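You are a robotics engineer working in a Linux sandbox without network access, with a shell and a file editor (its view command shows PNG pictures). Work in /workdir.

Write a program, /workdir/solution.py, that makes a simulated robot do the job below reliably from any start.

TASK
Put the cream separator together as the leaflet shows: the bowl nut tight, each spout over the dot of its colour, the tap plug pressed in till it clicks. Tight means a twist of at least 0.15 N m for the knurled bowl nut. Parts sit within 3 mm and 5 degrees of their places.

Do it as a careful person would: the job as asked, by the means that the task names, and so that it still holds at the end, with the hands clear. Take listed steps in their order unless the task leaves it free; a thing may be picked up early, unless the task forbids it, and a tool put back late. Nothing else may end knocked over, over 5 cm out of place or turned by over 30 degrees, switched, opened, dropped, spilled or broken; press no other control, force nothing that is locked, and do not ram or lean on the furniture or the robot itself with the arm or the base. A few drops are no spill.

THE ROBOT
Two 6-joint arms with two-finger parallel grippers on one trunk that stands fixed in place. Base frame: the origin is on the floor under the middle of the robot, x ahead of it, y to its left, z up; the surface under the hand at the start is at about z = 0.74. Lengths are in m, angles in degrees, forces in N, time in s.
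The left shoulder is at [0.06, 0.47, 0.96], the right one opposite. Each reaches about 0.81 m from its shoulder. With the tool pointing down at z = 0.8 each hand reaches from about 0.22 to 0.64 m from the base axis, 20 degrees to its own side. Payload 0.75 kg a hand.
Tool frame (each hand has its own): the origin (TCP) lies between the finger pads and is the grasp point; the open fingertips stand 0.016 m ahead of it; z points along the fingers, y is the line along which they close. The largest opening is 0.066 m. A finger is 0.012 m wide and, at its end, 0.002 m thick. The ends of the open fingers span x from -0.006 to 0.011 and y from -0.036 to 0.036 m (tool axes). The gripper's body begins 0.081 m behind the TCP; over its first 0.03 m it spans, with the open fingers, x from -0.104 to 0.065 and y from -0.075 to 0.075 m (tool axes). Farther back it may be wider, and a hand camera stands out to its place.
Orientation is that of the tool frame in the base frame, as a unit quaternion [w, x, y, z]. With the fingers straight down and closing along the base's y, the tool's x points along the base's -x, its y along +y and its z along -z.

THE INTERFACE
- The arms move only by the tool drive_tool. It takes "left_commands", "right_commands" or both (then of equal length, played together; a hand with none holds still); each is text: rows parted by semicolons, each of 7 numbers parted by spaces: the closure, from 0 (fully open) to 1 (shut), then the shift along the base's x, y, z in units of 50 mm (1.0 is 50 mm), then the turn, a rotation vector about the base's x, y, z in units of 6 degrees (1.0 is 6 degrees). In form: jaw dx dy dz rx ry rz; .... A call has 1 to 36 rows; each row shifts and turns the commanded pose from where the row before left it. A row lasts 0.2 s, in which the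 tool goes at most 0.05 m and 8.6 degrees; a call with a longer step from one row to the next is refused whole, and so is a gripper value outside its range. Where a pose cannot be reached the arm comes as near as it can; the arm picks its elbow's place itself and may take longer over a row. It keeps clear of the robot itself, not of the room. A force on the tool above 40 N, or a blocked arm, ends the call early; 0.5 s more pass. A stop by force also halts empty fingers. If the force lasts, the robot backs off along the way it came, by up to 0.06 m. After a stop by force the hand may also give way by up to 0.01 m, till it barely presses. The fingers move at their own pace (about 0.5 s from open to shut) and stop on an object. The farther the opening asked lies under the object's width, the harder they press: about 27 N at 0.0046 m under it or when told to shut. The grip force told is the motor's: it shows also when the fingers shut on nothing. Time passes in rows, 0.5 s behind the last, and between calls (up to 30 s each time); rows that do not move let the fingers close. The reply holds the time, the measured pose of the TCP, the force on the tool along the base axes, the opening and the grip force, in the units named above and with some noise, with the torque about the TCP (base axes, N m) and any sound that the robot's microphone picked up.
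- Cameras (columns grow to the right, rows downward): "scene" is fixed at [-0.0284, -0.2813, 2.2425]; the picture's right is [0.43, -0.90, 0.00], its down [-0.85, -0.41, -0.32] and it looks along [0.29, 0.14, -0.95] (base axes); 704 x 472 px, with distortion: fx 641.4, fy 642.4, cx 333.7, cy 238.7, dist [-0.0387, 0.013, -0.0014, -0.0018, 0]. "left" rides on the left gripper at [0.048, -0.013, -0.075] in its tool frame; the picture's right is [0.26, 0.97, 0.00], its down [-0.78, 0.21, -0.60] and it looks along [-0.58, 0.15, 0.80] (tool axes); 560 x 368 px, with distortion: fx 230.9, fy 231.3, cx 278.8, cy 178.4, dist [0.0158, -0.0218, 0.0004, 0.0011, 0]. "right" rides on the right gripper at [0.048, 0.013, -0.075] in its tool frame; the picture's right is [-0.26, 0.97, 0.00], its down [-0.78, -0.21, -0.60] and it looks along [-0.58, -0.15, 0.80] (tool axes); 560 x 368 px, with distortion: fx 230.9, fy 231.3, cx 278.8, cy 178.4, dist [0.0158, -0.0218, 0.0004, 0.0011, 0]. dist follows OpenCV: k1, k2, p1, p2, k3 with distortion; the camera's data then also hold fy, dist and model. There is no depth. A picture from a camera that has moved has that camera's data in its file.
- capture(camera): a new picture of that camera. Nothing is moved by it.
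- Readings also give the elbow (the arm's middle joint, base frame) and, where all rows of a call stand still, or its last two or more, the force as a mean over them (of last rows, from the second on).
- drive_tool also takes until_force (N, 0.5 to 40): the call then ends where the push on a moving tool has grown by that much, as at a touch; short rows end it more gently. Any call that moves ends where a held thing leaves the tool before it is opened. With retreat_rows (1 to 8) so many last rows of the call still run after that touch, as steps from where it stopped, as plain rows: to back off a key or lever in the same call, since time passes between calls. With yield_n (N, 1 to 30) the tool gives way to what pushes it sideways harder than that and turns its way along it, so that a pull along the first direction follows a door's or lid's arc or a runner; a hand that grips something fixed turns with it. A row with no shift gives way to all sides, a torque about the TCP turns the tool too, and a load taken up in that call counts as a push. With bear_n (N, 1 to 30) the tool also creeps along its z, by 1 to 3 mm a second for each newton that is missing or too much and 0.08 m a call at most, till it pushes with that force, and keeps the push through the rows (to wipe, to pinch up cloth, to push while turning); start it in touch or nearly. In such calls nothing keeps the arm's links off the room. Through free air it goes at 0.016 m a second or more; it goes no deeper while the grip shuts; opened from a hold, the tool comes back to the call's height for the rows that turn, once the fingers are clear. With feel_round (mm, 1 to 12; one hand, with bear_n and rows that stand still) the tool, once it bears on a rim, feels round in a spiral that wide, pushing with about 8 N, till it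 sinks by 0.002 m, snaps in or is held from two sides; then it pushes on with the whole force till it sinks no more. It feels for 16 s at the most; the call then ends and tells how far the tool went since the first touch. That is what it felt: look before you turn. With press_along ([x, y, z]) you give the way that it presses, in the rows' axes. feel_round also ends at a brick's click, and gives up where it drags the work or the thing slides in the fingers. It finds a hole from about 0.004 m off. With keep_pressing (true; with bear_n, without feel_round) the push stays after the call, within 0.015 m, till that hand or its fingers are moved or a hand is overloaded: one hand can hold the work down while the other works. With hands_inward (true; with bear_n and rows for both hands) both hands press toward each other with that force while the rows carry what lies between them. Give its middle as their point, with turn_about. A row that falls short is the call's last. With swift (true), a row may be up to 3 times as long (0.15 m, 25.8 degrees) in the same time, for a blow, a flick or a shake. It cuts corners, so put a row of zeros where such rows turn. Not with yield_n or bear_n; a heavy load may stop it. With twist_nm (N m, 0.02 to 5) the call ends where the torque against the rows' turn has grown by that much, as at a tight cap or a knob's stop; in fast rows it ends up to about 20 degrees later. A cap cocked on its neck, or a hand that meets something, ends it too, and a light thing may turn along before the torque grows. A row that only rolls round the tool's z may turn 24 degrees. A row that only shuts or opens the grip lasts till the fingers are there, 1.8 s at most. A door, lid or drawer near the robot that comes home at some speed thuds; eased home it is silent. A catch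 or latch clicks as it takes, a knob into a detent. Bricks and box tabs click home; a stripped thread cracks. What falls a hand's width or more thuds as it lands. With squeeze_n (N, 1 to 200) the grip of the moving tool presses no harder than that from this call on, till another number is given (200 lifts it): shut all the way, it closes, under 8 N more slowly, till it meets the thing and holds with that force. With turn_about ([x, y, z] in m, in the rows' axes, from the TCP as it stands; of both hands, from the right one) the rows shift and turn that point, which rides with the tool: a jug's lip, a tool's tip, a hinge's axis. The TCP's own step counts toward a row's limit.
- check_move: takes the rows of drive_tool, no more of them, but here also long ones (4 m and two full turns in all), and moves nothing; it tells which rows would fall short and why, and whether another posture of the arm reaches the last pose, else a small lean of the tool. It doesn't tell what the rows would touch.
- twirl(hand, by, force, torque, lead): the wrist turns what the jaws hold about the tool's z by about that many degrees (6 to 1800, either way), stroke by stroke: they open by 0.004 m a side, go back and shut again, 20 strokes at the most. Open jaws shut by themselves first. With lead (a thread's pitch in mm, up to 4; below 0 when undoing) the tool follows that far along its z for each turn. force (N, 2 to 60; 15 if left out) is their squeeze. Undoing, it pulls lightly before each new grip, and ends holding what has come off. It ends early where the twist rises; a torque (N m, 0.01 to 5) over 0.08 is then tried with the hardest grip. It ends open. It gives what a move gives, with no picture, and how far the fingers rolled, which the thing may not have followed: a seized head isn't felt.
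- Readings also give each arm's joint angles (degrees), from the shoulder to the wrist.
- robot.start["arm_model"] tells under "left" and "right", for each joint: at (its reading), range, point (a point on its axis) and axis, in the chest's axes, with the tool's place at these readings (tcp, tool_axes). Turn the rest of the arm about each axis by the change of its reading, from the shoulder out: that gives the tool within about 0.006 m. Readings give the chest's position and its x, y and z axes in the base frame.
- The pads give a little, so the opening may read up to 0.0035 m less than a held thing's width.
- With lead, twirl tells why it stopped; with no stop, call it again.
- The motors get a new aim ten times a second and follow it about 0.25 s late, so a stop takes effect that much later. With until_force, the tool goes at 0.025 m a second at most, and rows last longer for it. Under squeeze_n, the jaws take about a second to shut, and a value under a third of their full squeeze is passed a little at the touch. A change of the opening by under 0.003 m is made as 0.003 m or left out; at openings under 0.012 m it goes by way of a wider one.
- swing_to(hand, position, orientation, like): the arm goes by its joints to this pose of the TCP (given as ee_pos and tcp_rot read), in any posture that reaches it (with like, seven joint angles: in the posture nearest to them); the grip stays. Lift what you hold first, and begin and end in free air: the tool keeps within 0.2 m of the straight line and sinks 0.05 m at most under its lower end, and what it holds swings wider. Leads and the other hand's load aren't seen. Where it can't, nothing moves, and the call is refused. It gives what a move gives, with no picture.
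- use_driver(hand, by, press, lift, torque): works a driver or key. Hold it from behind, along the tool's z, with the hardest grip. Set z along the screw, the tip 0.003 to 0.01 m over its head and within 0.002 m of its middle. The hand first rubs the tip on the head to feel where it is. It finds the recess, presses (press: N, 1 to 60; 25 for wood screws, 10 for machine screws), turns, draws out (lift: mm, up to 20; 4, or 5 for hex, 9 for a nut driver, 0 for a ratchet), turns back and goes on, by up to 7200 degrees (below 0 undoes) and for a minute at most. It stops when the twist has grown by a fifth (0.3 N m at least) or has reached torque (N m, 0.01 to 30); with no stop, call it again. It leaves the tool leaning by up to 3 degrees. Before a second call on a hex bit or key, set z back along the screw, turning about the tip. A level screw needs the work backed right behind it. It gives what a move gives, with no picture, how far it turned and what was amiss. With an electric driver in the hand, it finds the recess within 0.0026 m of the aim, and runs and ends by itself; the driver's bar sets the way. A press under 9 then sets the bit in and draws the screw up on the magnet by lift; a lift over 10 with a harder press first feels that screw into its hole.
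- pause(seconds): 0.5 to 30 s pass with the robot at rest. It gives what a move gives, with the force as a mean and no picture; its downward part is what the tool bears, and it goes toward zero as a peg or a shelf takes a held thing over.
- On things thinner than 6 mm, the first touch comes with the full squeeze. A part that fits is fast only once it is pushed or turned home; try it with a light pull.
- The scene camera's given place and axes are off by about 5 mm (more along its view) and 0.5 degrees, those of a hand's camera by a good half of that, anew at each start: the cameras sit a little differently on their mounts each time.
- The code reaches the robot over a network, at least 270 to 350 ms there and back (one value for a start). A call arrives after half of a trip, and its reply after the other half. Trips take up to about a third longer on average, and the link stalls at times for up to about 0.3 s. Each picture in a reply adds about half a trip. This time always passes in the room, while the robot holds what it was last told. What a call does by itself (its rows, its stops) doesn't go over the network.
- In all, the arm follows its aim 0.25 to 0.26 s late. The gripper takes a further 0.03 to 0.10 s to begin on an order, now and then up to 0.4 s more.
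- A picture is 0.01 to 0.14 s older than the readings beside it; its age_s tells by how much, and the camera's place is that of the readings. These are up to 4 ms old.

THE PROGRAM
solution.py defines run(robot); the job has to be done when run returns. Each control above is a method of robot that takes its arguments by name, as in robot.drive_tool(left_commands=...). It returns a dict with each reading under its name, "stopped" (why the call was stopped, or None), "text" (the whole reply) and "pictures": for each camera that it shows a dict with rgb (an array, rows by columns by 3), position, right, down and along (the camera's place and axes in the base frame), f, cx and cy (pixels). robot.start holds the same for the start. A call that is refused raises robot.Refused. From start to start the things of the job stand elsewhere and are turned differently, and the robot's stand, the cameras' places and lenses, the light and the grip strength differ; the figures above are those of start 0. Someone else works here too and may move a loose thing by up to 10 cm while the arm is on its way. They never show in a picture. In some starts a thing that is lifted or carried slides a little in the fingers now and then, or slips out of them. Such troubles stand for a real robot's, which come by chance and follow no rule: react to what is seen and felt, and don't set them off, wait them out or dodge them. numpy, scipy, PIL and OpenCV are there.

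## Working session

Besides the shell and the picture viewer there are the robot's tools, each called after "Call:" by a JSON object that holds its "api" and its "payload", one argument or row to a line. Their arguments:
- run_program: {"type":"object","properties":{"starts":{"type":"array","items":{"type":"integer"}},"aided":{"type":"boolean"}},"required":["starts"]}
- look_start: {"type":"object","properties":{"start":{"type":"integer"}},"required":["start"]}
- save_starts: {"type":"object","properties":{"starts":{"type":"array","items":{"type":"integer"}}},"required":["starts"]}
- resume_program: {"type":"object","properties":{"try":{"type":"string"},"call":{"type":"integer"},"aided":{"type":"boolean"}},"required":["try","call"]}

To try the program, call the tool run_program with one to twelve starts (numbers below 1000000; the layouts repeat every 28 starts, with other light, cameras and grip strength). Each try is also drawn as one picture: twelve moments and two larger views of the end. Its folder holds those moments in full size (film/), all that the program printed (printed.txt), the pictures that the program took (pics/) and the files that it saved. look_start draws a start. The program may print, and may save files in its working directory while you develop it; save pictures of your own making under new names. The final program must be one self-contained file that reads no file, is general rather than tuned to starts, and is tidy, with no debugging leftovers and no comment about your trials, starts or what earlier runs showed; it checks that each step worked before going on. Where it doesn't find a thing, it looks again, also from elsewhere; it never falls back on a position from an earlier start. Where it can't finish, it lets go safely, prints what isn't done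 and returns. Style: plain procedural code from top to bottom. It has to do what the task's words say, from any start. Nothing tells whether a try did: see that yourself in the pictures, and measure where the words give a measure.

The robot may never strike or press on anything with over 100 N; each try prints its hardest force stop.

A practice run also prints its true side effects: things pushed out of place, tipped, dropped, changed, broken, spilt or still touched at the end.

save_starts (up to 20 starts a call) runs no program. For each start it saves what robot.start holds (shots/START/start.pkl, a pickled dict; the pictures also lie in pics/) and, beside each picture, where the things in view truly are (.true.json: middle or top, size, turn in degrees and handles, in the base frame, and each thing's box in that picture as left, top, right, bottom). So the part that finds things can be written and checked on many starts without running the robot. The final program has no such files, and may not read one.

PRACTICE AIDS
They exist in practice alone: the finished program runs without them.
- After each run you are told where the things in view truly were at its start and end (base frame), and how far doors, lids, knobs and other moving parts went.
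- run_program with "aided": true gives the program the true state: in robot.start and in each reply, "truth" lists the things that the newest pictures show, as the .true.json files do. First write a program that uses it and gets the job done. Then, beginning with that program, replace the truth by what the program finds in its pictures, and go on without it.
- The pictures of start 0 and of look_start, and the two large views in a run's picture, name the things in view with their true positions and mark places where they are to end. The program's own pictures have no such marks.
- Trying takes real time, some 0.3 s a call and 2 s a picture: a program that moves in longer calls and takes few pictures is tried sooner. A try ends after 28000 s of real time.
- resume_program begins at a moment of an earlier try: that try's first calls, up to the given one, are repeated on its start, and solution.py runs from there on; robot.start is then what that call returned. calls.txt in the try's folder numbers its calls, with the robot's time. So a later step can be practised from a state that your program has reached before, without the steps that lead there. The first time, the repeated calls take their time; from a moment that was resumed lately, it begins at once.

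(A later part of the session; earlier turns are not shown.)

View /workdir/tmp/m.png

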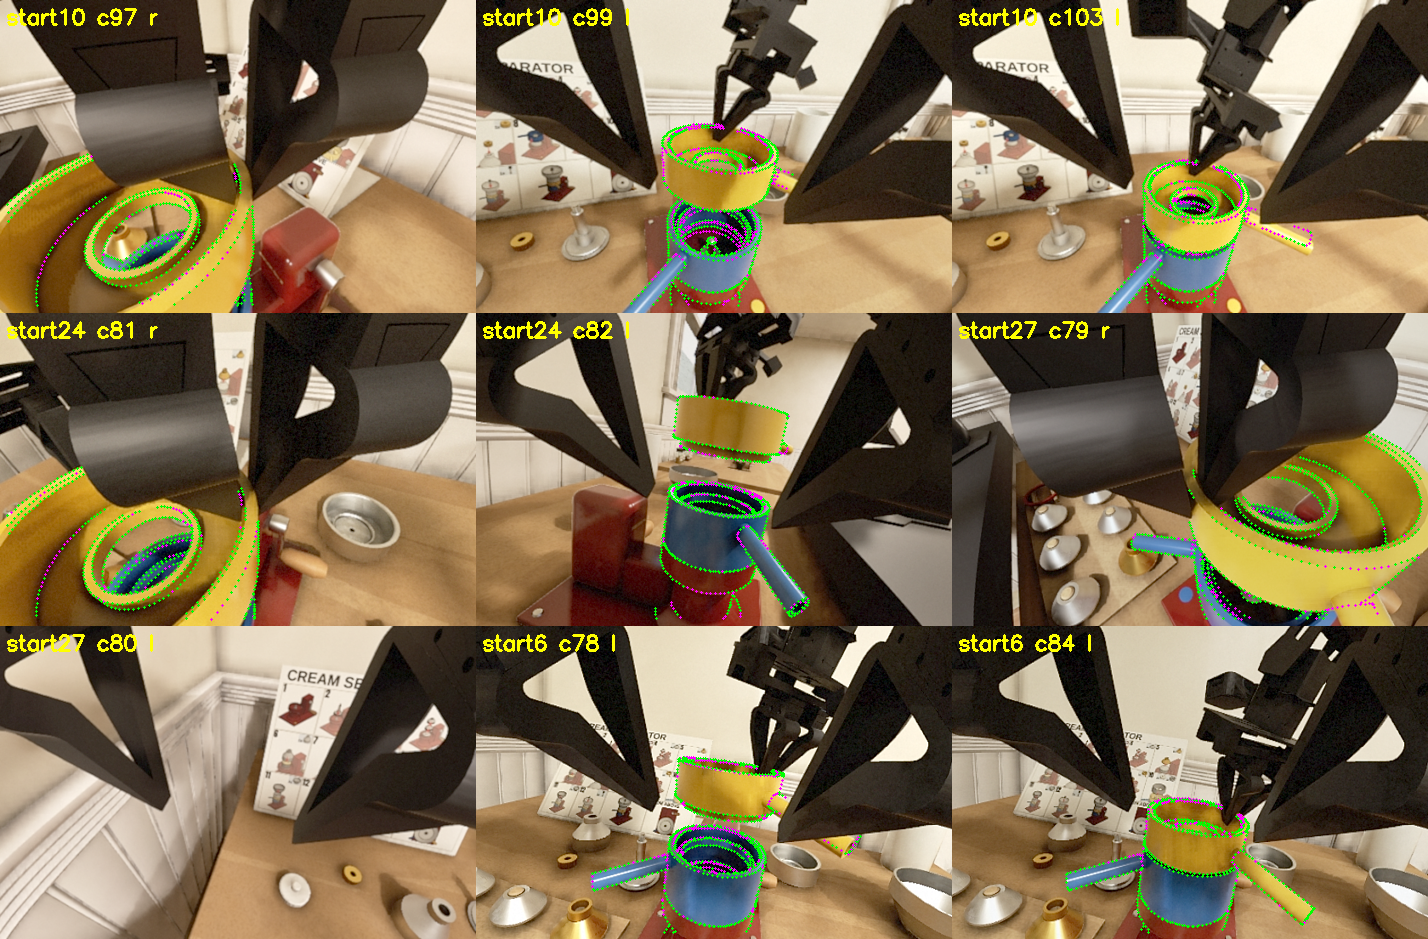

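```bash
cd /workdir && ls runs | tr '\n' ' '; echo; python dev/spins.py 022_ | grep -c '^  c'; python dev/spins.py 022_ | grep 'OFF\|==' | cut -c1-175
```

```text
002_start1 004_start0 005_start0 006_start1 006_start2 006_start3 007_start1 008_start18 008_start2 008_start7 009_start2 010_start2 011_start2 012_start2 013_start2 014_start2 014_start3 014_start7 015_start2 016_start0 016_start18 016_start2 016_start23 016_start27 016_start7 017_start2 017_start23 017_start7 018_start0 018_start13 018_start15 018_start17 018_start18 018_start2 018_start23 018_start24 018_start27 018_start5 018_start7 018_start8 019_start10 019_start11 019_start12 019_start14 019_start16 019_start19 019_start25 019_start26 019_start3 019_start4 019_start6 019_start9 020_start10 020_start16 020_start2 020_start24 020_start27 020_start3 020_start6 020_start9 021_start10 021_start2 021_start24 021_start27 021_start3 021_start6 022_start10 022_start2 022_start27 022_start3 022_start6 022_start9 023_start10 023_start2 023_start24 023_start27 023_start3 023_start6 
230
== /workdir/runs/022_start10
  c68-70 Y -132>-132 OFF z0.888 tilt1 | B125 | ['watch l yellow spout 0']
  c76-82 Y -132>-134 OFF z0.886 tilt1 | B124 | ['TRIAL A [ 0.2 -0.4  2.']
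  c87-92 B 124>129; Y -136>-135 OFF z0.892 tilt2 | B129 | ['TRIAL B [-0.3  1.6  3.']
  c97-103 B 129>135; Y -139>-140 OFF z0.886 tilt1 | B135 | ['TRIAL C [-0.7 -0.8  3.']
  c108-110 Y -141>-141 OFF z0.889 tilt1 | B135 | ['TRIAL D [0.3 0.6 0.9] ']
  c114-116 Y -141>-141 OFF z0.890 tilt1 | B135 | ['TRIAL E [-2.5 -1.2  3.']
  c122-126 Y -141>-141 OFF z0.886 tilt1 | B137 | ['TRIAL A [0.5 0.5 0.9] ']
  c131-136 Y -143>-143 OFF z0.887 tilt1 | B137 | ['TRIAL B [ 0.9 -0.8  6.']
  c141-145 B 137>144; Y -144>-144 OFF z0.897 tilt1 | B144 | ['TRIAL C [-0.6  0.2  6.']
  c150-152 Y -145>-145 OFF z0.892 tilt0 | B144 | ['TRIAL D [0.8 0.  3.7] ']
  c164-169 B 144>152; Y -146>-148 OFF z0.890 tilt0 | B152 | ['TRIAL A [ 0.7 -0.   5.']
  c174-181 Y -148>-152 OFF z0.889 tilt1 | B151 | ['TRIAL B [-0.7 -0.7  6.']
  c186-191 B 151>149; Y -153>-155 OFF z0.888 tilt1 | B149 | ['TRIAL C [-1.  -0.3  5.']
  c196-198 Y -156>-156 OFF z0.886 tilt1 | B149 | ['TRIAL D [0.5 0.5 1. ] ']
  c202-204 Y -156>-156 OFF z0.888 tilt0 | B149 | ['TRIAL E [-2.3  0.1  1.']
  c210-215 Y -156>-155 OFF z0.889 tilt0 | B152 | ['TRIAL A [ 0.1 -0.2  1.']
  c220-224 Y -156>-157 OFF z0.887 tilt0 | B151 | ['TRIAL B [-1.2  0.2  5.']
  c229-233 Y -157>-157 OFF z0.886 tilt1 | B151 | ['TRIAL C [-0.6 -1.3  6.']
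  c238-240 Y -158>-158 OFF z0.888 tilt0 | B151 | ['TRIAL D [ 0.3 -0.2  1.']
  c244-246 B 151>144; Y -159>-158 OFF z0.889 tilt0 | B144 | ['TRIAL E [ 0.8 -1.   4.']
  c252-256 Y -158>-159 OFF z0.887 tilt1 | B144 | ['TRIAL A [ 0.5 -0.4  2.']
  c261-265 Y -160>-161 OFF z0.889 tilt1 | B144 | ['TRIAL B [-0.4 -0.9  5.']
  c270-274 Y -163>-165 OFF z0.889 tilt0 | B144 | ['TRIAL C [-0.1 -0.3  8.']
  c279-281 Y -165>-165 OFF z0.887 tilt1 | B144 | ['TRIAL D [0.3 0.3 1.4] ']
  c293-298 Y -165>-167 OFF z0.890 tilt1 | B150 | ['TRIAL A [0.1 0.  2.4] ']
  c303-308 Y -168>-170 OFF z0.887 tilt1 | B149 | ['TRIAL B [-1.9 -0.8  5.']
  c313-318 Y -172>-174 OFF z0.886 tilt0 | B149 | ['TRIAL C [-1.1 -1.4  2.']
  c323-325 Y -174>-174 OFF z0.886 tilt0 | B149 | ['TRIAL D [0.9 0.2 0.9] ']
  c337-342 Y -175>-174 OFF z0.890 tilt0 | B149 | ['TRIAL A [-0.3 -0.1  1.']
  c347-352 Y -176>-176 OFF z0.888 tilt1 | B149 | ['TRIAL B [0.9 0.5 5.5] ']
  c357-361 B 149>146; Y -177>-177 OFF z0.890 tilt1 | B146 | ['TRIAL C [-0.1 -0.8  7.']
  c366-368 Y -178>-178 OFF z0.888 tilt0 | B147 | ['TRIAL D [0.5 1.  1.6] ']
  c372-374 Y -179>-178 OFF z0.890 tilt0 | B146 | ['TRIAL E [-1.2 -1.7  4.']
  c380-387 B 150>155; Y -178>179 OFF z0.885 tilt1 | B155 | ['TRIAL A [ 0.1 -1.4  2.']
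  c392-396 Y 178>176 OFF z0.890 tilt0 | B154 | ['TRIAL B [-0.9 -0.7  2.']
  c401-407 B -179>-173; Y 175>174 OFF z0.890 tilt1 | B-173 | ['TRIAL C [-1.6 -0.8  7.']
  c412-414 Y 173>173 OFF z0.886 tilt1 | B-173 | ['TRIAL D [1.3 0.5 1.4] ']
== /workdir/runs/022_start2
  c68-70 Y -132>-132 OFF z0.885 tilt1 | B123 | ['watch l yellow spout 0']
  c73-75 B 122>124; Y -132>-132 OFF z0.888 tilt0 | B124 | ['watch l yellow spout 0']
  c81-86 Y -131>-131 OFF z0.889 tilt0 | B120 | ['TRIAL A [-0.2  0.6  2.']
  c91-95 Y -132>-131 OFF z0.890 tilt0 | B120 | ['TRIAL B [-0.6 -0.2  4.']
  c100-105 Y -131>-131 OFF z0.888 tilt0 | B120 | ['TRIAL C [-0.8 -0.2  8.']
  c110-112 B 120>113; Y -132>-132 OFF z0.890 tilt0 | B113 | ['TRIAL D [1.  0.6 1.4] ']
  c116-118 Y -132>-132 OFF z0.892 tilt0 | B114 | ['TRIAL E [1.2 1.5 2.3] ']
  c124-128 B 114>101; Y -132>-132 OFF z0.885 tilt1 | B101 | ['TRIAL A [0.7 0.6 2.1] ']
  c133-138 Y -133>-132 OFF z0.891 tilt1 | B101 | ['TRIAL B [-1.2  0.4  3.']
  c143-148 Y -133>-132 OFF z0.888 tilt0 | B101 | ['TRIAL C [ 0.1 -0.8  7.']
  c153-155 Y -132>-132 OFF z0.887 tilt0 | B101 | ['TRIAL D [1.1 1.5 2. ] ']
  c159-161 Y -133>-133 OFF z0.890 tilt1 | B121 | ['TRIAL E [-1.5 -1.4  4.']
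  c167-172 Y -133>-132 OFF z0.887 tilt0 | B113 | ['TRIAL A [-1.3  0.6  1.']
  c177-182 B 113>105; Y -133>-132 OFF z0.891 tilt1 | B105 | ['TRIAL B [-1.2  0.1  4.']
  c187-192 Y -133>-132 OFF z0.891 tilt0 | B106 | ['TRIAL C [-0.4  0.7  7.']
  c197-199 Y -132>-132 OFF z0.888 tilt1 | B106 | ['TRIAL D [0.9 1.4 0.8] ']
  c203-205 Y -132>-132 OFF z0.888 tilt1 | B105 | ['TRIAL E [1.2 1.7 2.6] ']
  c211-216 Y -133>-131 OFF z0.889 tilt0 | B103 | ['TRIAL A [0.1 0.  3. ] ']
  c221-225 Y -132>-132 OFF z0.891 tilt0 | B103 | ['TRIAL B [-0.3 -0.9  3.']
  c230-234 B 103>101; Y -134>-133 OFF z0.889 tilt1 | B101 | ['TRIAL C [-0.7  1.1  7.']
  c239-241 Y -133>-133 OFF z0.889 tilt0 | B101 | ['TRIAL D [1.2 1.1 1.5] ']
  c245-247 Y -133>-133 OFF z0.889 tilt0 | B95 | ['TRIAL E [-0.4 -0.1  2.']
  c253-258 Y -131>-131 OFF z0.887 tilt0 | B110 | ['TRIAL A [-1.3  0.5  3.']
  c263-268 Y -132>-131 OFF z0.889 tilt0 | B109 | ['TRIAL B [ 0.1 -0.7  5.']
  c273-277 Y -132>-132 OFF z0.889 tilt0 | B109 | ['TRIAL C [-0.2  0.1  6.']
  c282-284 Y -132>-133 OFF z0.888 tilt0 | B114 | ['TRIAL D [1.5 0.6 1.4] ']
  c288-290 Y -132>-132 OFF z0.890 tilt0 | B84 | ['TRIAL E [ 1.5 -0.9  3.']
  c296-300 Y -133>-131 OFF z0.891 tilt0 | B85 | ['TRIAL A [ 0.2 -0.2  2.']
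  c305-312 Y -132>-130 OFF z0.891 tilt1 | B85 | ['TRIAL B [0.4 1.  4.9] ']
  c317-322 B 85>83; Y -130>-132 OFF z0.898 tilt2 | B83 | ['TRIAL C [ 0.  -0.5  6.']
  c327-329 Y -133>-133 OFF z0.887 tilt0 | B83 | ['TRIAL D [-0.  -0.1  4.']
  c341-345 Y -133>-134 OFF z0.895 tilt1 | B83 | ['TRIAL A [-0.3 -0.6  6.']
  c350-358 Y -133>-132 OFF z0.887 tilt1 | B83 | ['TRIAL B [ 1.1 -0.8  9.']
  c363-368 Y -133>-132 OFF z0.885 tilt1 | B83 | ['TRIAL C [ 0.7 -0.4 10.']
  c373-375 Y -133>-133 OFF z0.888 tilt1 | B83 | ['TRIAL D [2.  0.7 1.1] ']
  c379-381 Y -134>-133 OFF z0.889 tilt0 | B82 | ['TRIAL E [-1.3  0.8  2.']
  c387-391 Y -133>-133 OFF z0.889 tilt1 | B82 | ['TRIAL A [-0.5 -0.6  2.']
  c396-404 Y -133>-133 OFF z0.884 tilt2 | B82 | ['TRIAL B [ 0.5 -0.   5.']
  c413-414 Y -132>-132 OFF z0.882 tilt7 | B84 | ['sight yellow spout 0.8']
  c418-420 Y -135>-135 OFF z0.889 tilt0 | B84 | ['TRIAL D [0.8 0.3 1.3] ']
== /workdir/runs/022_start27
  c67-69 Y -125>-124 OFF z0.890 tilt0 | B126 | ['watch l yellow spout N']
  c75-80 Y -125>-124 OFF z0.890 tilt0 | B127 | ['TRIAL A [1.2 0.6 2.3] ']
  c85-89 B 127>125; Y -124>-121 OFF z0.890 tilt1 | B125 | ['TRIAL B [-0.8 -0.9  4.']
  c94-98 Y -122>-123 OFF z0.891 tilt0 | B125 | ['TRIAL C [ 1.1 -0.3  7.']
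  c103-105 Y -123>-122 OFF z0.890 tilt1 | B149 | ['TRIAL D [ 0.6 -0.3  0.']
  c109-111 Y -122>-122 OFF z0.890 tilt1 | B148 | ['TRIAL E [-1.9 -0.5  2.']
  c117-122 Y -122>-120 OFF z0.889 tilt0 | B149 | ['TRIAL A [-0.6  0.4  1.']
  c127-131 Y -120>-120 OFF z0.890 tilt0 | B149 | ['TRIAL B [-1.3  0.6  3.']
  c136-141 Y -121>-120 OFF z0.891 tilt1 | B150 | ['TRIAL C [ 0.5 -0.9  7.']
  c146-148 Y -121>-120 OFF z0.890 tilt0 | B150 | ['TRIAL D [0.7 0.3 0.4] ']
  c160-166 Y -120>-119 OFF z0.891 tilt0 | B150 | ['TRIAL A [-0.4 -0.8  1.']
  c171-175 Y -119>-118 OFF z0.890 tilt0 | B150 | ['TRIAL B [ 0.1 -0.   3.']
  c180-184 Y -120>-119 OFF z0.889 tilt0 | B149 | ['TRIAL C [ 0.2 -0.5  7.']
  c189-191 Y -118>-118 OFF z0.890 tilt0 | B149 | ['TRIAL D [-0.   1.2  0.']
  c203-209 Y -118>-119 OFF z0.889 tilt1 | B151 | ['TRIAL A [-0.  -0.7  1.']
  c214-218 Y -118>-118 OFF z0.886 tilt1 | B151 | ['TRIAL B [-0.8 -0.6  4.']
  c223-228 Y -117>-118 OFF z0.886 tilt1 | B151 | ['TRIAL C [-0.9 -1.   5.']
  c233-235 Y -119>-118 OFF z0.889 tilt0 | B151 | ['TRIAL D [-0.4 -0.3  0.']
  c239-241 Y -119>-119 OFF z0.889 tilt0 | B152 | ['TRIAL E [0.8 2.2 2.3] ']
  c247-251 Y -119>-118 OFF z0.893 tilt0 | B148 | ['TRIAL A [-0.8 -0.2  0.']
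  c256-261 B 148>151; Y -120>-118 OFF z0.888 tilt1 | B151 | ['TRIAL B [-0.3 -1.   4.']
  c266-270 B 151>133; Y -119>-120 OFF z0.893 tilt1 | B133 | ['TRIAL C [-0.3 -1.4  7.']
  c275-277 Y -120>-120 OFF z0.888 tilt1 | B133 | ['TRIAL D [-0.   0.5  0.']
  c289-293 Y -120>-119 OFF z0.889 tilt0 | B132 | ['TRIAL A [-0.3  0.7  1.']
  c298-303 Y -120>-120 OFF z0.889 tilt0 | B132 | ['TRIAL B [-1.   0.1  3.']
  c308-312 Y -120>-120 OFF z0.889 tilt0 | B132 | ['TRIAL C [-0.5 -1.2  6.']
  c317-319 Y -120>-120 OFF z0.888 tilt0 | B132 | ['TRIAL D [0.  0.1 0.4] ']
  c331-336 Y -119>-119 OFF z0.890 tilt0 | B132 | ['TRIAL A [-0.6  0.8  1.']
  c341-346 Y -121>-120 OFF z0.890 tilt0 | B132 | ['TRIAL B [-1.1  1.3  5.']
  c351-355 Y -120>-120 OFF z0.890 tilt1 | B132 | ['TRIAL C [ 0.5 -1.5  6.']
  c360-362 Y -119>-119 OFF z0.888 tilt1 | B132 | ['TRIAL D [0.9 0.3 0.9] ']
  c366-368 Y -120>-119 OFF z0.887 tilt1 | B132 | ['TRIAL E [ 0.9 -1.3  2.']
  c374-380 Y -120>-118 OFF z0.889 tilt1 | B132 | ['TRIAL A [ 0.5 -0.6  2.']
  c385-389 Y -119>-118 OFF z0.889 tilt0 | B132 | ['TRIAL B [-0.7  0.7  4.']
  c394-399 Y -119>-119 OFF z0.890 tilt0 | B132 | ['TRIAL C [ 0.3 -0.9  7.']
  c404-406 Y -119>-119 OFF z0.889 tilt0 | B132 | ['TRIAL D [-0.3  0.4  0.']
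== /workdir/runs/022_start3
  c76-78 Y -122>-121 OFF z0.888 tilt1 | B125 | ['watch l yellow spout 0']
  c84-88 Y -121>-119 OFF z0.887 tilt1 | B126 | ['TRIAL A [-0.3 -0.6  2.']
  c93-97 Y -120>-119 OFF z0.888 tilt0 | B126 | ['TRIAL B [ 1.  -0.4  4.']
  c102-106 B 127>143; Y -118>-119 OFF z0.890 tilt1 | B143 | ['TRIAL C [ 0.8 -1.6  7.']
  c111-113 Y -119>-119 OFF z0.887 tilt1 | B143 | ['TRIAL D [0.8 0.7 1.5] ']
  c117-119 Y -119>-119 OFF z0.888 tilt0 | B143 | ['TRIAL E [-0.6  0.8  2.']
  c125-131 Y -119>-118 OFF z0.888 tilt1 | B143 | ['TRIAL A [-0.1  0.9  3.']
  c136-141 B 143>153; Y -118>-117 OFF z0.888 tilt1 | B153 | ['TRIAL B [0.3 0.2 5.6] ']
  c146-151 B 153>143; Y -117>-120 OFF z0.893 tilt1 | B143 | ['TRIAL C [ 0.5 -0.7  7.']
  c156-158 Y -119>-119 OFF z0.887 tilt1 | B143 | ['TRIAL D [0.7 1.4 1.7] ']
  c170-175 Y -119>-119 OFF z0.890 tilt0 | B143 | ['TRIAL A [0.7 0.8 1.6] ']
  c180-185 Y -120>-120 OFF z0.889 tilt0 | B142 | ['TRIAL B [-0.4  0.2  4.']
  c190-194 Y -119>-119 OFF z0.889 tilt1 | B142 | ['TRIAL C [ 0.7 -0.9  6.']
  c199-201 Y -120>-120 OFF z0.890 tilt0 | B143 | ['TRIAL D [0.8 1.1 1.6] ']
  c205-207 Y -120>-120 OFF z0.889 tilt1 | B165 | ['TRIAL E [-1.4  1.8  4.']
  c213-218 Y -120>-118 OFF z0.892 tilt0 | B135 | ['TRIAL A [-0.4 -0.1  1.']
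  c223-227 Y -118>-118 OFF z0.889 tilt1 | B135 | ['TRIAL B [ 2.2 -1.   6.']
  c232-238 Y -118>-118 OFF z0.887 tilt1 | B134 | ['TRIAL C [0.2 1.  8.5] ']
  c243-245 Y -119>-119 OFF z0.888 tilt1 | B137 | ['TRIAL D [0.9 0.7 1.9] ']
  c257-262 Y -120>-119 OFF z0.890 tilt1 | B138 | ['TRIAL A [-0.1 -0.1  1.']
  c267-271 B 138>135; Y -119>-118 OFF z0.890 tilt2 | B135 | ['TRIAL B [-0.3  0.9  3.']
  c276-281 Y -117>-117 OFF z0.887 tilt1 | B135 | ['TRIAL C [-1.3  1.8  8.']
  c286-288 Y -118>-118 OFF z0.888 tilt0 | B134 | ['TRIAL D [0.6 0.6 1.9] ']
  c292-294 Y -119>-118 OFF z0.889 tilt1 | B144 | ['TRIAL E [0.3 2.3 2.7] ']
  c300-306 Y -119>-119 OFF z0.891 tilt0 | B138 | ['TRIAL A [-0.2 -0.6  2.']
  c311-315 Y -118>-118 OFF z0.887 tilt1 | B138 | ['TRIAL B [ 1.  -0.9  5.']
  c320-325 Y -118>-118 OFF z0.889 tilt0 | B138 | ['TRIAL C [0.2 0.2 9.4] ']
  c330-332 Y -118>-118 OFF z0.890 tilt0 | B137 | ['TRIAL D [0.5 0.7 1.3] ']
  c336-338 Y -117>-118 OFF z0.889 tilt1 | B154 | ['TRIAL E [-0.1 -0.6  4.']
  c344-348 Y -119>-118 OFF z0.893 tilt0 | B154 | ['TRIAL A [-0.5 -0.6  2.']
  c353-359 Y -118>-118 OFF z0.887 tilt0 | B153 | ['TRIAL B [-0.   1.1  6.']
  c364-368 Y -118>-118 OFF z0.888 tilt1 | B153 | ['TRIAL C [ 0.1 -0.8  6.']
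  c373-375 Y -117>-117 OFF z0.888 tilt0 | B153 | ['TRIAL D [0.6 1.4 1.7] ']
  c379-381 Y -118>-118 OFF z0.889 tilt1 | B153 | ['TRIAL E [3.5 2.9 3.5] ']
  c387-391 Y -118>-118 OFF z0.890 tilt1 | B157 | ['TRIAL A [-0.5  0.6  2.']
  c396-402 Y -118>-118 OFF z0.889 tilt1 | B158 | ['TRIAL B [0.3 0.8 4.4] ']
  c407-411 Y -118>-118 OFF z0.889 tilt1 | B157 | ['TRIAL C [ 0.1 -0.6  6.']
  c416-418 Y -118>-118 OFF z0.889 tilt1 | B157 | ['TRIAL D [0.3 0.4 1.5] ']
== /workdir/runs/022_start6
  c67-69 Y -132>-131 OFF z0.893 tilt0 | B125 | ['watch l yellow spout 0']
  c75-79 Y -131>-132 OFF z0.891 tilt0 | B121 | ['TRIAL A [-0.9  0.2  1.']
  c84-89 Y -132>-132 OFF z0.889 tilt0 | B120 | ['TRIAL B [-0.3 -0.5  3.']
  c94-100 Y -133>-134 OFF z0.887 tilt1 | B119 | ['TRIAL C [ 0.3 -0.1  6.']
  c105-107 Y -134>-134 OFF z0.889 tilt1 | B119 | ['TRIAL D [0.6 0.4 0.7] ']
  c111-113 Y -134>-134 OFF z0.887 tilt1 | B118 | ['TRIAL E [-1.2 -1.1  2.']
  c119-124 Y -134>-132 OFF z0.890 tilt1 | B118 | ['TRIAL A [-1.2 -0.9  1.']
  c129-133 Y -133>-133 OFF z0.887 tilt1 | B118 | ['TRIAL B [0.2 0.6 4. ] ']
  c138-142 Y -134>-135 OFF z0.888 tilt1 | B118 | ['TRIAL C [-0.7 -0.6  5.']
  c147-149 Y -136>-136 OFF z0.889 tilt0 | B118 | ['TRIAL D [0.5 0.4 1.3] ']
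  c153-155 Y -136>-135 OFF z0.887 tilt1 | B116 | ['TRIAL E [-1.5  2.2  3.']
  c161-165 Y -136>-137 OFF z0.888 tilt1 | B115 | ['TRIAL A [0.8 0.3 1.7] ']
  c170-174 Y -137>-138 OFF z0.892 tilt0 | B115 | ['TRIAL B [-0.6 -1.   3.']
  c179-183 Y -138>-139 OFF z0.889 tilt0 | B115 | ['TRIAL C [-0.6 -1.3  6.']
  c188-190 Y -138>-138 OFF z0.888 tilt0 | B115 | ['TRIAL D [0.8 1.  1.2] ']
  c194-196 Y -139>-139 OFF z0.890 tilt1 | B115 | ['TRIAL E [-1.7 -1.7  4.']
  c202-208 Y -138>-140 OFF z0.888 tilt0 | B117 | ['TRIAL A [-0.6  0.7  2.']
  c213-218 B 117>115; Y -139>-144 OFF z0.888 tilt1 | B115 | ['TRIAL B [-2.  -0.7  3.']
  c223-229 Y -145>-148 OFF z0.888 tilt1 | B115 | ['TRIAL C [-0.3  0.6  6.']
  c234-236 Y -149>-149 OFF z0.888 tilt0 | B115 | ['TRIAL D [0.4 0.3 1.6] ']
  c240-242 Y -149>-149 OFF z0.889 tilt1 | B115 | ['TRIAL E [-2.5  0.4  2.']
  c248-254 Y -149>-150 OFF z0.890 tilt0 | B115 | ['TRIAL A [-0.9  0.3  2.']
  c259-264 Y -151>-152 OFF z0.886 tilt1 | B115 | ['TRIAL B [-0.4  0.1  3.']
  c269-273 Y -153>-155 OFF z0.890 tilt1 | B115 | ['TRIAL C [-0.8  0.7  5.']
  c278-280 Y -155>-155 OFF z0.891 tilt0 | B115 | ['TRIAL D [0.4 0.  1.4] ']
  c284-286 Y -154>-155 OFF z0.888 tilt0 | B115 | ['TRIAL E [0.4 1.5 1.7] ']
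  c292-298 Y -155>-155 OFF z0.888 tilt1 | B115 | ['TRIAL A [ 0.9 -0.2  1.']
  c303-307 B 115>108; Y -154>-162 OFF z0.895 tilt1 | B108 | ['TRIAL B [-0.7 -0.3  3.']
  c312-317 Y -162>-162 OFF z0.890 tilt0 | B108 | ['TRIAL C [-0.7 -0.6  7.']
  c322-324 Y -162>-162 OFF z0.888 tilt0 | B108 | ['TRIAL D [0.2 1.3 1.5] ']
  c328-330 Y -162>-162 OFF z0.889 tilt1 | B108 | ['TRIAL E [1.  0.2 2.1] ']
  c336-341 Y -163>-166 OFF z0.889 tilt0 | B97 | ['TRIAL A [-0.4  0.2  2.']
  c346-350 Y -165>-166 OFF z0.891 tilt0 | B97 | ['TRIAL B [-0.8  0.6  4.']
  c355-359 B 97>104; Y -167>-168 OFF z0.891 tilt0 | B104 | ['TRIAL C [ 0.  -0.4  6.']
  c364-366 Y -169>-169 OFF z0.889 tilt0 | B104 | ['TRIAL D [-0.3  0.9  1.']
  c378-382 Y -169>-170 OFF z0.886 tilt1 | B104 | ['TRIAL A [-0.   0.1  2.']
  c387-391 B 104>97; Y -170>-172 OFF z0.889 tilt1 | B97 | ['TRIAL B [-0.3  0.1  4.']
  c396-400 Y -172>-173 OFF z0.889 tilt1 | B97 | ['TRIAL C [-0.4 -0.3  7.']
  c405-407 Y -172>-172 OFF z0.890 tilt1 | B98 | ['TRIAL D [1.3 1.  1.4] ']
== /workdir/runs/022_start9
  c79-81 Y -125>-125 OFF z0.888 tilt1 | B125 | ['watch l yellow spout 0']
  c87-91 Y -126>-129 OFF z0.887 tilt1 | B139 | ['TRIAL A [-0.  -0.3  2.']
  c96-102 Y -125>-125 OFF z0.889 tilt1 | B139 | ['TRIAL B [ 0.6 -0.1  4.']
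  c107-112 Y -126>-125 OFF z0.886 tilt1 | B139 | ['TRIAL C [0.9 0.7 9.4] ']
  c117-119 Y -125>-125 OFF z0.889 tilt0 | B139 | ['TRIAL D [0.8 0.3 0. ] ']
  c123-125 Y -122>-122 OFF z0.887 tilt1 | B151 | ['TRIAL E [ 0.9 -0.8  3.']
```

```bash
cd /workdir && sed -n '/^def line(/,$p' src/g_room.py
```

```text
def line(hand, T, pace=0.012, start=None):
    """Joint readings along the straight way to a pose, as far as it can be reached."""
    start = tool_pose(hand) if start is None else start
    step = difference(T, start)
    length = max(np.linalg.norm(step[:3]), 0.2 * np.linalg.norm(step[3:]))
    path = []
    for part in eased(int(length / pace) + (3 if length > pace else 1)):
        q = readings_for(hand, nudged(start, part * step))
        if q is None or q[2] < JOINT_LOW[2] - 6 * DEG or np.abs(q - (path or [ARMS[hand]['q']])[-1]).max() > 40 * DEG:
            break
        path.append(q)
    return path


def move(hand, path, **options):
    demand(path, 'the arm cannot reach there')
    reply = follow(hand, path, **options)
    demand(not reply['stopped'], reply['stopped'])


def glide(hand, T, pace=0.012):
    move(hand, line(hand, T, pace))


def settle(hand, T, point, sideways, upward):
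    """Corrects the hand till a point of it is that near its place, or as low as what lies under it allows."""
    for attempt in range(7):
        if ARMS[hand]['borne'] > 16:
            relax(hand)
            T = shifted(T, (tool_pose(hand)[2, 3] + 0.5 * MM - T[2, 3]) * UP)
        amiss = carry(T, point) - carry(tool_pose(hand), point)
        level = abs(amiss[2]) < upward * (1 + attempt / 6)
        if attempt == 6 or level and np.linalg.norm(amiss[:2]) < sideways * (1 + attempt / 6):
            return
        glide(hand, shifted(T, -amiss[2] * UP) if level else T)


def arch(hand, end):
    """The joints' way to a posture, as high as the things on it call for, and how much room it lacks at worst."""
    start, t, best = ARMS[hand]['q'], np.linspace(0, 1, 41)[:, None], None
    for lift in np.array([0, 5, 10, 16, 24, 34, 46, 60]) * DEG:
        path = start + (end - start) * t * t * (3 - 2 * t) - 3 * t * (1 - t) * [0, lift, 0, 0, 0, 0]
        gone = distances_along(hand, path)
        room = np.minimum(arm_room(hand, path), arms_apart(hand, path, [ARMS[other_hand(hand)]['q']]))
        wanted = np.minimum(np.minimum(room[0] + 0.25 * gone, room[-1] + 0.25 * (gone[-1] - gone)) - 4 * MM, 25 * MM)
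        if best is None or (wanted - room).max() < best[1] and path[:, 1].min() > JOINT_LOW[1]:
            best = path, (wanted - room).max()
        if best[1] <= 0:
            break
    return best


def distances_along(hand, path):
    places = np.array([forward(hand, q)[:3, 3] for q in path])
    return np.r_[0, np.cumsum(np.linalg.norm(np.diff(places, axis=0), axis=1))]


def travel(hand, T):
    """Goes to a pose by the joints. Where no arch is clear, the hand first rises or draws back."""
    end = readings_for(hand, T)
    demand(end is not None, 'the arm cannot reach there')
    path, lacking = arch(hand, end)
    for away in (0.05 * UP, 0.04 * UP - 0.05 * tool_pose(hand)[:3, 2]):
        if lacking > 8 * MM:
            way = line(hand, shifted(tool_pose(hand), away))
            if way and arm_room(hand, way).min() > min(arm_room(hand, [ARMS[hand]['q']])[0] - 2 * MM, 15 * MM):
                move(hand, way)
                path, lacking = arch(hand, end)
    record('travel', hand, lacking, 0)  #dbg
    demand(lacking < 20 * MM, 'there is no clear way')
    steps = np.maximum(np.diff(distances_along(hand, path)) / 0.03, np.abs(np.diff(path, axis=0)).max(1) / (5 * DEG))
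    effort = np.r_[0, np.cumsum(steps + 1e-6)]
    parts = eased(int(effort[-1]) + 3) * effort[-1]
    move(hand, list(np.array([np.interp(parts, effort, joint) for joint in path.T]).T))


def set_jaw(hand, width, **options):
    arm = ARMS[hand]
    arm['jaw'] = float(np.clip(1 - width / OPENING, 0, 1))
    return send(hand, [arm['aim']] * 2, **options)


def relax(hand):
    """Takes the motors' aims back to where the joints are, so that the hand no longer presses."""
    arm = ARMS[hand]
    arm['way'] = np.zeros(6)
    return send(hand, [arm['q'] + lead(hand, arm['q'], arm['way'])] * 2)


def press(hand, q, point, force, shift):
    """From the posture q, pushes down on a point with so many newtons and moves it sideways by a shift."""
    arm, J = ARMS[hand], jacobian(hand, q, point)
    torques = J[:3].T @ (-force * UP)
    bent = q + torques / STIFFNESS + np.linalg.solve(J, np.r_[shift, 0, 0, 0])
    way, arm['way'] = np.sign(torques) * (np.abs(torques) > 0.03 * force), np.zeros(6)
    full = bent + lead(hand, q, way)
    return send(hand, [(arm['aim'] + full) / 2, full, full, full, bent + lead(hand, q, arm['way'])])


def park(hand):
    home = frame([0.36, 0.45 * SIDE[hand], 1.03], leaning(0, 10 * DEG))
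    if np.linalg.norm(tool_pose(hand)[:3, 3] - home[:3, 3]) > 0.08:
        travel(hand, home)


def make_way(hand, poses):
    """Takes the other arm back if it stands near these poses or the way to the first of them."""
    joints = [q for q in (readings_for(hand, T) for T in poses) if q is not None]
    other = other_hand(hand)
    if joints and arms_apart(hand, joints + list(arch(hand, joints[0])[0][10:]), [ARMS[other]['q']]).min() < 0.022:
        park(other)
```

```bash
cd /workdir
sed -n '1,/^def line(/p' src/g_room.py; cat src/i_survey.py; cat dev/t26.py | head -30
```

```text
# ---------------------------------------------------------------- keeping clear

FIELD = 60

# Balls that fill a finger (x, distance from the pad, z, radius) and the rest of the hand (x, y, z, radius), in mm.
FINGER_BALLS = np.array([[1, 1, 14, 1.5], [7, 1.5, 15, 1.5], [-3, 3, 3, 3.5], [8, 4, 3, 4.5], [-9, 7, -12, 6.5], [9, 9, -12, 8.5],
                         [-15, 10, -27, 9], [13, 14, -27, 12], [-21, 15, -43, 14], [17, 18, -43, 16], [-10, 18, -60, 19], [10, 18, -60, 19]]) * MM
HAND_BALLS = np.array([[x, y, -79, 21] for x in (-10, 10) for y in range(-60, 61, 24)] + [[36, 0, -84, 16], [54, -13, -79, 16], [54, 13, -79, 16],
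                      [-78, 0, -114, 38], [-42, 0, -118, 26], [0, 0, -115, 38], [0, 0, -155, 38], [0, 0, -200, 45]]) * MM
FOREARM_BALLS = np.array([[0, 0, -behind, 46] for behind in range(0, 281, 40)]) * MM


def fixtures():
    """What stands up round the spindle: the stand's fittings, the leaflet, the jug and the wall."""
    if not known('stand'):
        return []
    stand = pose_of('stand')
    jug, wall = ((290, 430), (-560, -400), (0, 190)), ((440, 600), (-900, 900), (0, 900))
    return [box(stand, *ranges) for ranges in FITTINGS + [jug, wall]] + STATE['leaflet']


def furniture():
    """The fixtures with the robot's deck, the stand's plate and the rack."""
    plate = [box(pose_of('stand'), *PLATE)] if known('stand') else []
    return fixtures() + plate + STATE['rack'] + [box(frame(), (-300, 190), (-620, 620), (0, 835))]


def distance_field(outline):
    """Distances from a solid of revolution on a 1 mm grid of radius and height."""
    corners = np.rint(np.r_[[[-0.002, outline[0, 1]]], outline, [[-0.002, outline[-1, 1]]]] / MM + [0, FIELD]).astype(np.int32)
    outside = np.ones(corners.max(0)[::-1] + FIELD, np.uint8)
    cv2.fillPoly(outside, [corners], 0)
    return (cv2.distanceTransform(outside, cv2.DIST_L2, 5) - cv2.distanceTransform(1 - outside, cv2.DIST_L2, 5)) * MM


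FIELDS = {kind: [distance_field(solid['outline']) for solid in solids] for kind, solids in SHAPES.items()}


def gaps(poses, balls, skip=()):
    """For each pose of a set of balls, the least room between them and anything round about."""
    poses = np.asarray(poses)
    points = balls[:, :3] @ poses[:, :3, :3].transpose(0, 2, 1) + poses[:, None, :3, 3]
    low, high = points.min((0, 1)), points.max((0, 1))
    room = points[..., 2] - TABLE
    for back, half in furniture():
        beyond = np.abs(carry(back, points)) - half
        room = np.minimum(room, np.linalg.norm(np.maximum(beyond, 0), axis=-1) + np.minimum(beyond.max(-1), 0))
    for name, thing in THINGS.items():
        T = pose_of(name)
        far = np.linalg.norm(T[:3, 3] - np.clip(T[:3, 3], low, high)) > REACH[thing['kind']] + FIELD * MM
        if name in skip or thing['lost'] or thing['parent'] in ARMS or far:
            continue
        for solid, field in zip(SHAPES[thing['kind']], FIELDS[thing['kind']]):
            x, y, z = np.moveaxis(carry(invert(T @ solid['place']), points) / MM, -1, 0)
            rows = np.clip(z + FIELD + 0.5, 0, field.shape[0] - 1).astype(int)
            columns = np.minimum(np.hypot(x, y) + 0.5, field.shape[1] - 1).astype(int)
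            distance = field[rows, columns]
            room = np.minimum(room, np.where(distance < (FIELD - 3) * MM, distance, 1))
    return (room - balls[:, 3]).min(1)


def apart(poses, balls, other_poses, other_balls):
    """The least room between two sets of balls, for each pair of their poses."""
    mine = np.concatenate([carry(T, balls[:, :3]) for T in poses])
    room = [(cdist(mine, carry(T, other_balls[:, :3])) - other_balls[:, 3]).min(1) for T in other_poses]
    return (np.reshape(room, (len(other_poses), len(poses), -1)) - balls[:, 3]).min(2).T


def forearm_pose(hand, q):
    """A frame at the wrist whose z runs along the forearm, away from the elbow."""
    return frame(linkage(hand, q)[2][3], about_z(q[0]) @ about_y(q[1] + q[2]))


def arm_parts(hand, joints):
    return ([tool_pose(hand, q) for q in joints], moving_balls(hand)), ([forearm_pose(hand, q) for q in joints], FOREARM_BALLS)


def arm_room(hand, joints):
    """The least room round the hand, its load and the forearm at each posture."""
    return np.min([gaps(*part) for part in arm_parts(hand, joints)], axis=0)


def arms_apart(hand, joints, other_joints):
    """The least room between one arm at each posture and the other at any of its postures."""
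    pairs = itertools.product(arm_parts(hand, joints), arm_parts(other_hand(hand), other_joints))
    return np.min([apart(*mine, *theirs) for mine, theirs in pairs], axis=(0, 2))


def other_hand(hand):
    return 'left' if hand == 'right' else 'right'


def hand_balls(width):
    fingers = FINGER_BALLS + [0, width / 2, 0, 0]
    return np.r_[fingers, fingers * [1, -1, 1, 1], HAND_BALLS]


def thing_balls(kind, T):
    """Points all over a thing's surface."""
    angles, rings = np.arange(12) * np.pi / 6, []
    for solid in SHAPES[kind]:
        outline = np.r_[solid['outline'][:1] * [0.1, 1], solid['outline']]
        for a, b in zip(outline, outline[1:]):
            for r, z in np.linspace(a, b, int(np.hypot(*(b - a)) / 0.02) + 2)[1:]:
                rings.append(carry(T @ solid['place'], np.c_[r * np.cos(angles), r * np.sin(angles), np.full(12, z)]))
    return np.pad(np.concatenate(rings), ((0, 0), (0, 1)))


def held_by(hand):
    return next((name for name, thing in THINGS.items() if thing['parent'] == hand), None)


def moving_balls(hand):
    """The hand with what it holds."""
    name, balls = held_by(hand), hand_balls(max(ARMS[hand]['width'], OPENING * (1 - ARMS[hand]['jaw'])))
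    return balls if name is None else np.r_[balls, thing_balls(THINGS[name]['kind'], THINGS[name]['T'])]


def note_rack():
    """The board, pegs and bars that the discs and the ring lie on stay obstacles when those are gone."""
    names = [name for name in DISCS + ['top disc', 'ring'] if not THINGS[name]['lost']]
    places = np.array([pose_of(name)[:3, 3] * [1, 1, 0] + TABLE * UP for name in names])
    steps = (places[:, None] - places)[..., :2].reshape(-1, 2) @ [1, 1j]
    yaw = np.angle((steps[np.abs(np.abs(steps) - 0.09) < 0.015] ** 4).sum()) / 4
    STATE['rack'] = []
    for name, place in zip(names, places):
        place = frame(place, about_z(yaw))
        uprights = [((-20, -14), (-38, 38), (0, 18)), ((14, 20), (-38, 38), (0, 18))] if name == 'ring' else [((-8, 8), (-8, 8), (0, 46))]
        STATE['rack'] += [box(place, *ranges) for ranges in uprights + [((-46, 46), (-46, 46), (0, 8))]]


# ---------------------------------------------------------------- going places

def within_limits(q):
    return q is not None and (q > JOINT_LOW).all() and (q < JOINT_HIGH).all()


def eased(count):
    """Parts of a way for so many rows, with a soft start and a softer end."""
    speeds = np.minimum(np.minimum(np.arange(1, count + 1) / 2, np.arange(count, 0, -1) / 3), 1)
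    return np.cumsum(speeds) / speeds.sum()


def line(hand, T, pace=0.012, start=None):
# ---------------------------------------------------------------- looking round

SURVEY = ((0.27, 0.13, -5), (0.39, 0.13, 0), (0.47, 0.15, 10), (0.5, 0.42, 0), (0.38, 0.42, 0), (0.27, 0.42, -5))
SEARCH_ORDER = ['stand', 'blue spout', 'yellow spout', 'ring', 'top disc', 'tank', 'chamber'] + DISCS + ['hood', 'base', 'float', 'nut', 'holder']


def coverage(view, spots):
    """Which places of a grid over the table lie well within a view."""
    points = carry(invert(camera_pose(view)), spots.reshape(-1, 3))
    shown = np.linalg.norm(points, axis=1) < 0.42
    shown[shown] = uncovered(view, None, points[shown])
    return cv2.blur(shown.reshape(spots.shape[:2]).astype(np.float32), (3, 3)) ** 3


def search(name, views=()):
    """Looks for a thing from one place after another, each time where most shows of what is still unseen."""
    spots, views = table_grid(0.03, 0.01), list(views)
    chances = np.exp(-(np.linalg.norm(spots - pose_of(name)[:3, 3], axis=-1) / 0.13) ** 2) + 0.02
    for view in views:
        chances *= 1 - 0.8 * coverage(view, spots)
    lookouts = []
    for hand, x, y, azimuth in itertools.product(SIDE, (0.27, 0.38, 0.49, 0.58), (-0.05, 0.1, 0.25, 0.42), (-70, -10, 50)):
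        for z in (1.0, 1.12):
            T = frame([x, y * SIDE[hand], z], leaning(azimuth * SIDE[hand] * DEG, 5 * DEG))
            q = readings_for(hand, T)
            if posture_cost(q) < 5 and arm_room(hand, [q])[0] > 0.03:
                lookouts.append((hand, T, coverage(blank_view(hand, q), spots)))
                break
    for _ in range(10):
        hand, T, shown = lookouts.pop(int(np.argmax([(chances * lookout[2]).sum() for lookout in lookouts])))
        make_way(hand, [T])
        ARMS[hand]['jaw'] = 0.0
        travel(hand, T)
        views.append(photograph(hand))
        track_neighbours(views[-1])
        note('search', name, hand, T[:3, 3] / MM)  #dbg
        if find(views, name, 0.52, True):
            note('found', name, pose_of(name)[:3, 3] / MM)  #dbg
            return True
        chances *= 1 - 0.8 * shown
    return False


def find_dots(views):
    """Turns the stand's frame to where its two coloured dots show."""
    yaws, votes = np.arange(-180, 180, 0.25) * DEG, 0
    patch = np.array([[x, y, 0] for x in range(-9, 10, 2) for y in range(-9, 10, 2) if np.hypot(x, y) < 9.3]) * MM
    for view in witnesses(views, 'stand'):
        let_wander(view['hand'], view['q'])
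        fit = fit_pose(view, 'stand')
        for name in DOTS if fit and fit['quality'] > 0.5 else ():
            points = np.concatenate([carry(fit['T'], (DOTS[name] + patch) @ about_z(yaw).T) for yaw in yaws])
            shares = pixel_values(tint_map(view, TINT[name]), project(view, points)).reshape(len(yaws), -1).mean(1)
            middles = carry(fit['T'], [about_z(yaw) @ DOTS[name] for yaw in yaws])
            votes += (shares * uncovered(view, 'stand', middles) * ~blocked('stand', fit['T'], middles)) ** 4
    demand(np.max(votes) > 0.3, 'the dots are nowhere to be seen')
    note('dots', float(yaws[np.argmax(votes)] / DEG), float(np.max(votes)))  #dbg
    THINGS['stand']['T'] = THINGS['stand']['T'] @ frame(R=about_z(yaws[np.argmax(votes)]))


def find_all(views):
    """Finds first what is plain to see and then, where that leaves room, the rest."""
    for name in SEARCH_ORDER + ['plug']:
        believe(name, frame([0.43, 0, TABLE]), np.zeros(6), kind='disc' if name in DISCS else name)
        THINGS[name]['lost'] = True
    demand(find(views, 'stand', 0.45) or search('stand', views), 'the stand is nowhere to be seen')
    find_leaflet(views)
    for least, name in itertools.product((0.6, 0.5), SEARCH_ORDER):
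        if not known(name):
            find(views, name, least)
            note('find', name, least, known(name), pose_of(name)[:3, 3] / MM)  #dbg


def survey():
    """Photographs the whole table with both hands and finds every part."""
    views = []
    for hand in ('right', 'left'):
        park(other_hand(hand))
        for x, y, tilt in SURVEY:
            travel(hand, frame([x, y * SIDE[hand], 1.0], leaning(0, tilt * DEG)))
            views.append(photograph(hand))
    learn_table_colour(views)
    find_all(views)
    for name in SEARCH_ORDER:
        if not known(name) and name != 'holder':
            demand(search(name, views), 'the %s is nowhere to be seen' % name)
    find_dots(views)
    find_leaflet(views)
    note_rack()
    demand(find_plug(views) or search('plug', views), 'the plug is nowhere to be seen')


# plans of all parts on logged surveys
exec(open('/workdir/dev/lib.py').read())
for run in sys.argv[2:]:
    L=load_log(run); V=survey_views(L,max(12,len([e for e in L if e[0]=='picture'])-1) if run.startswith('019') else 12); THINGS.clear(); STATE['P']=STATE['P'][:50,:50]; STATE['rack']=[]; STATE['leaflet']=[]; LOG.clear(); learn_table_colour(V[:12])
    find_all(V); find_dots(V); find_leaflet(V); note_rack(); find_plug(V); pickle.dump(snapshot(),open('/workdir/tmp/snap_%s.pkl'%run.split('start')[1],'wb'))
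    print(run,[n for n in THINGS if not known(n)],[e[2] for e in LOG if e[0]=='note' and e[2][:4] in ('dots','leaf','plug')],flush=True)
```

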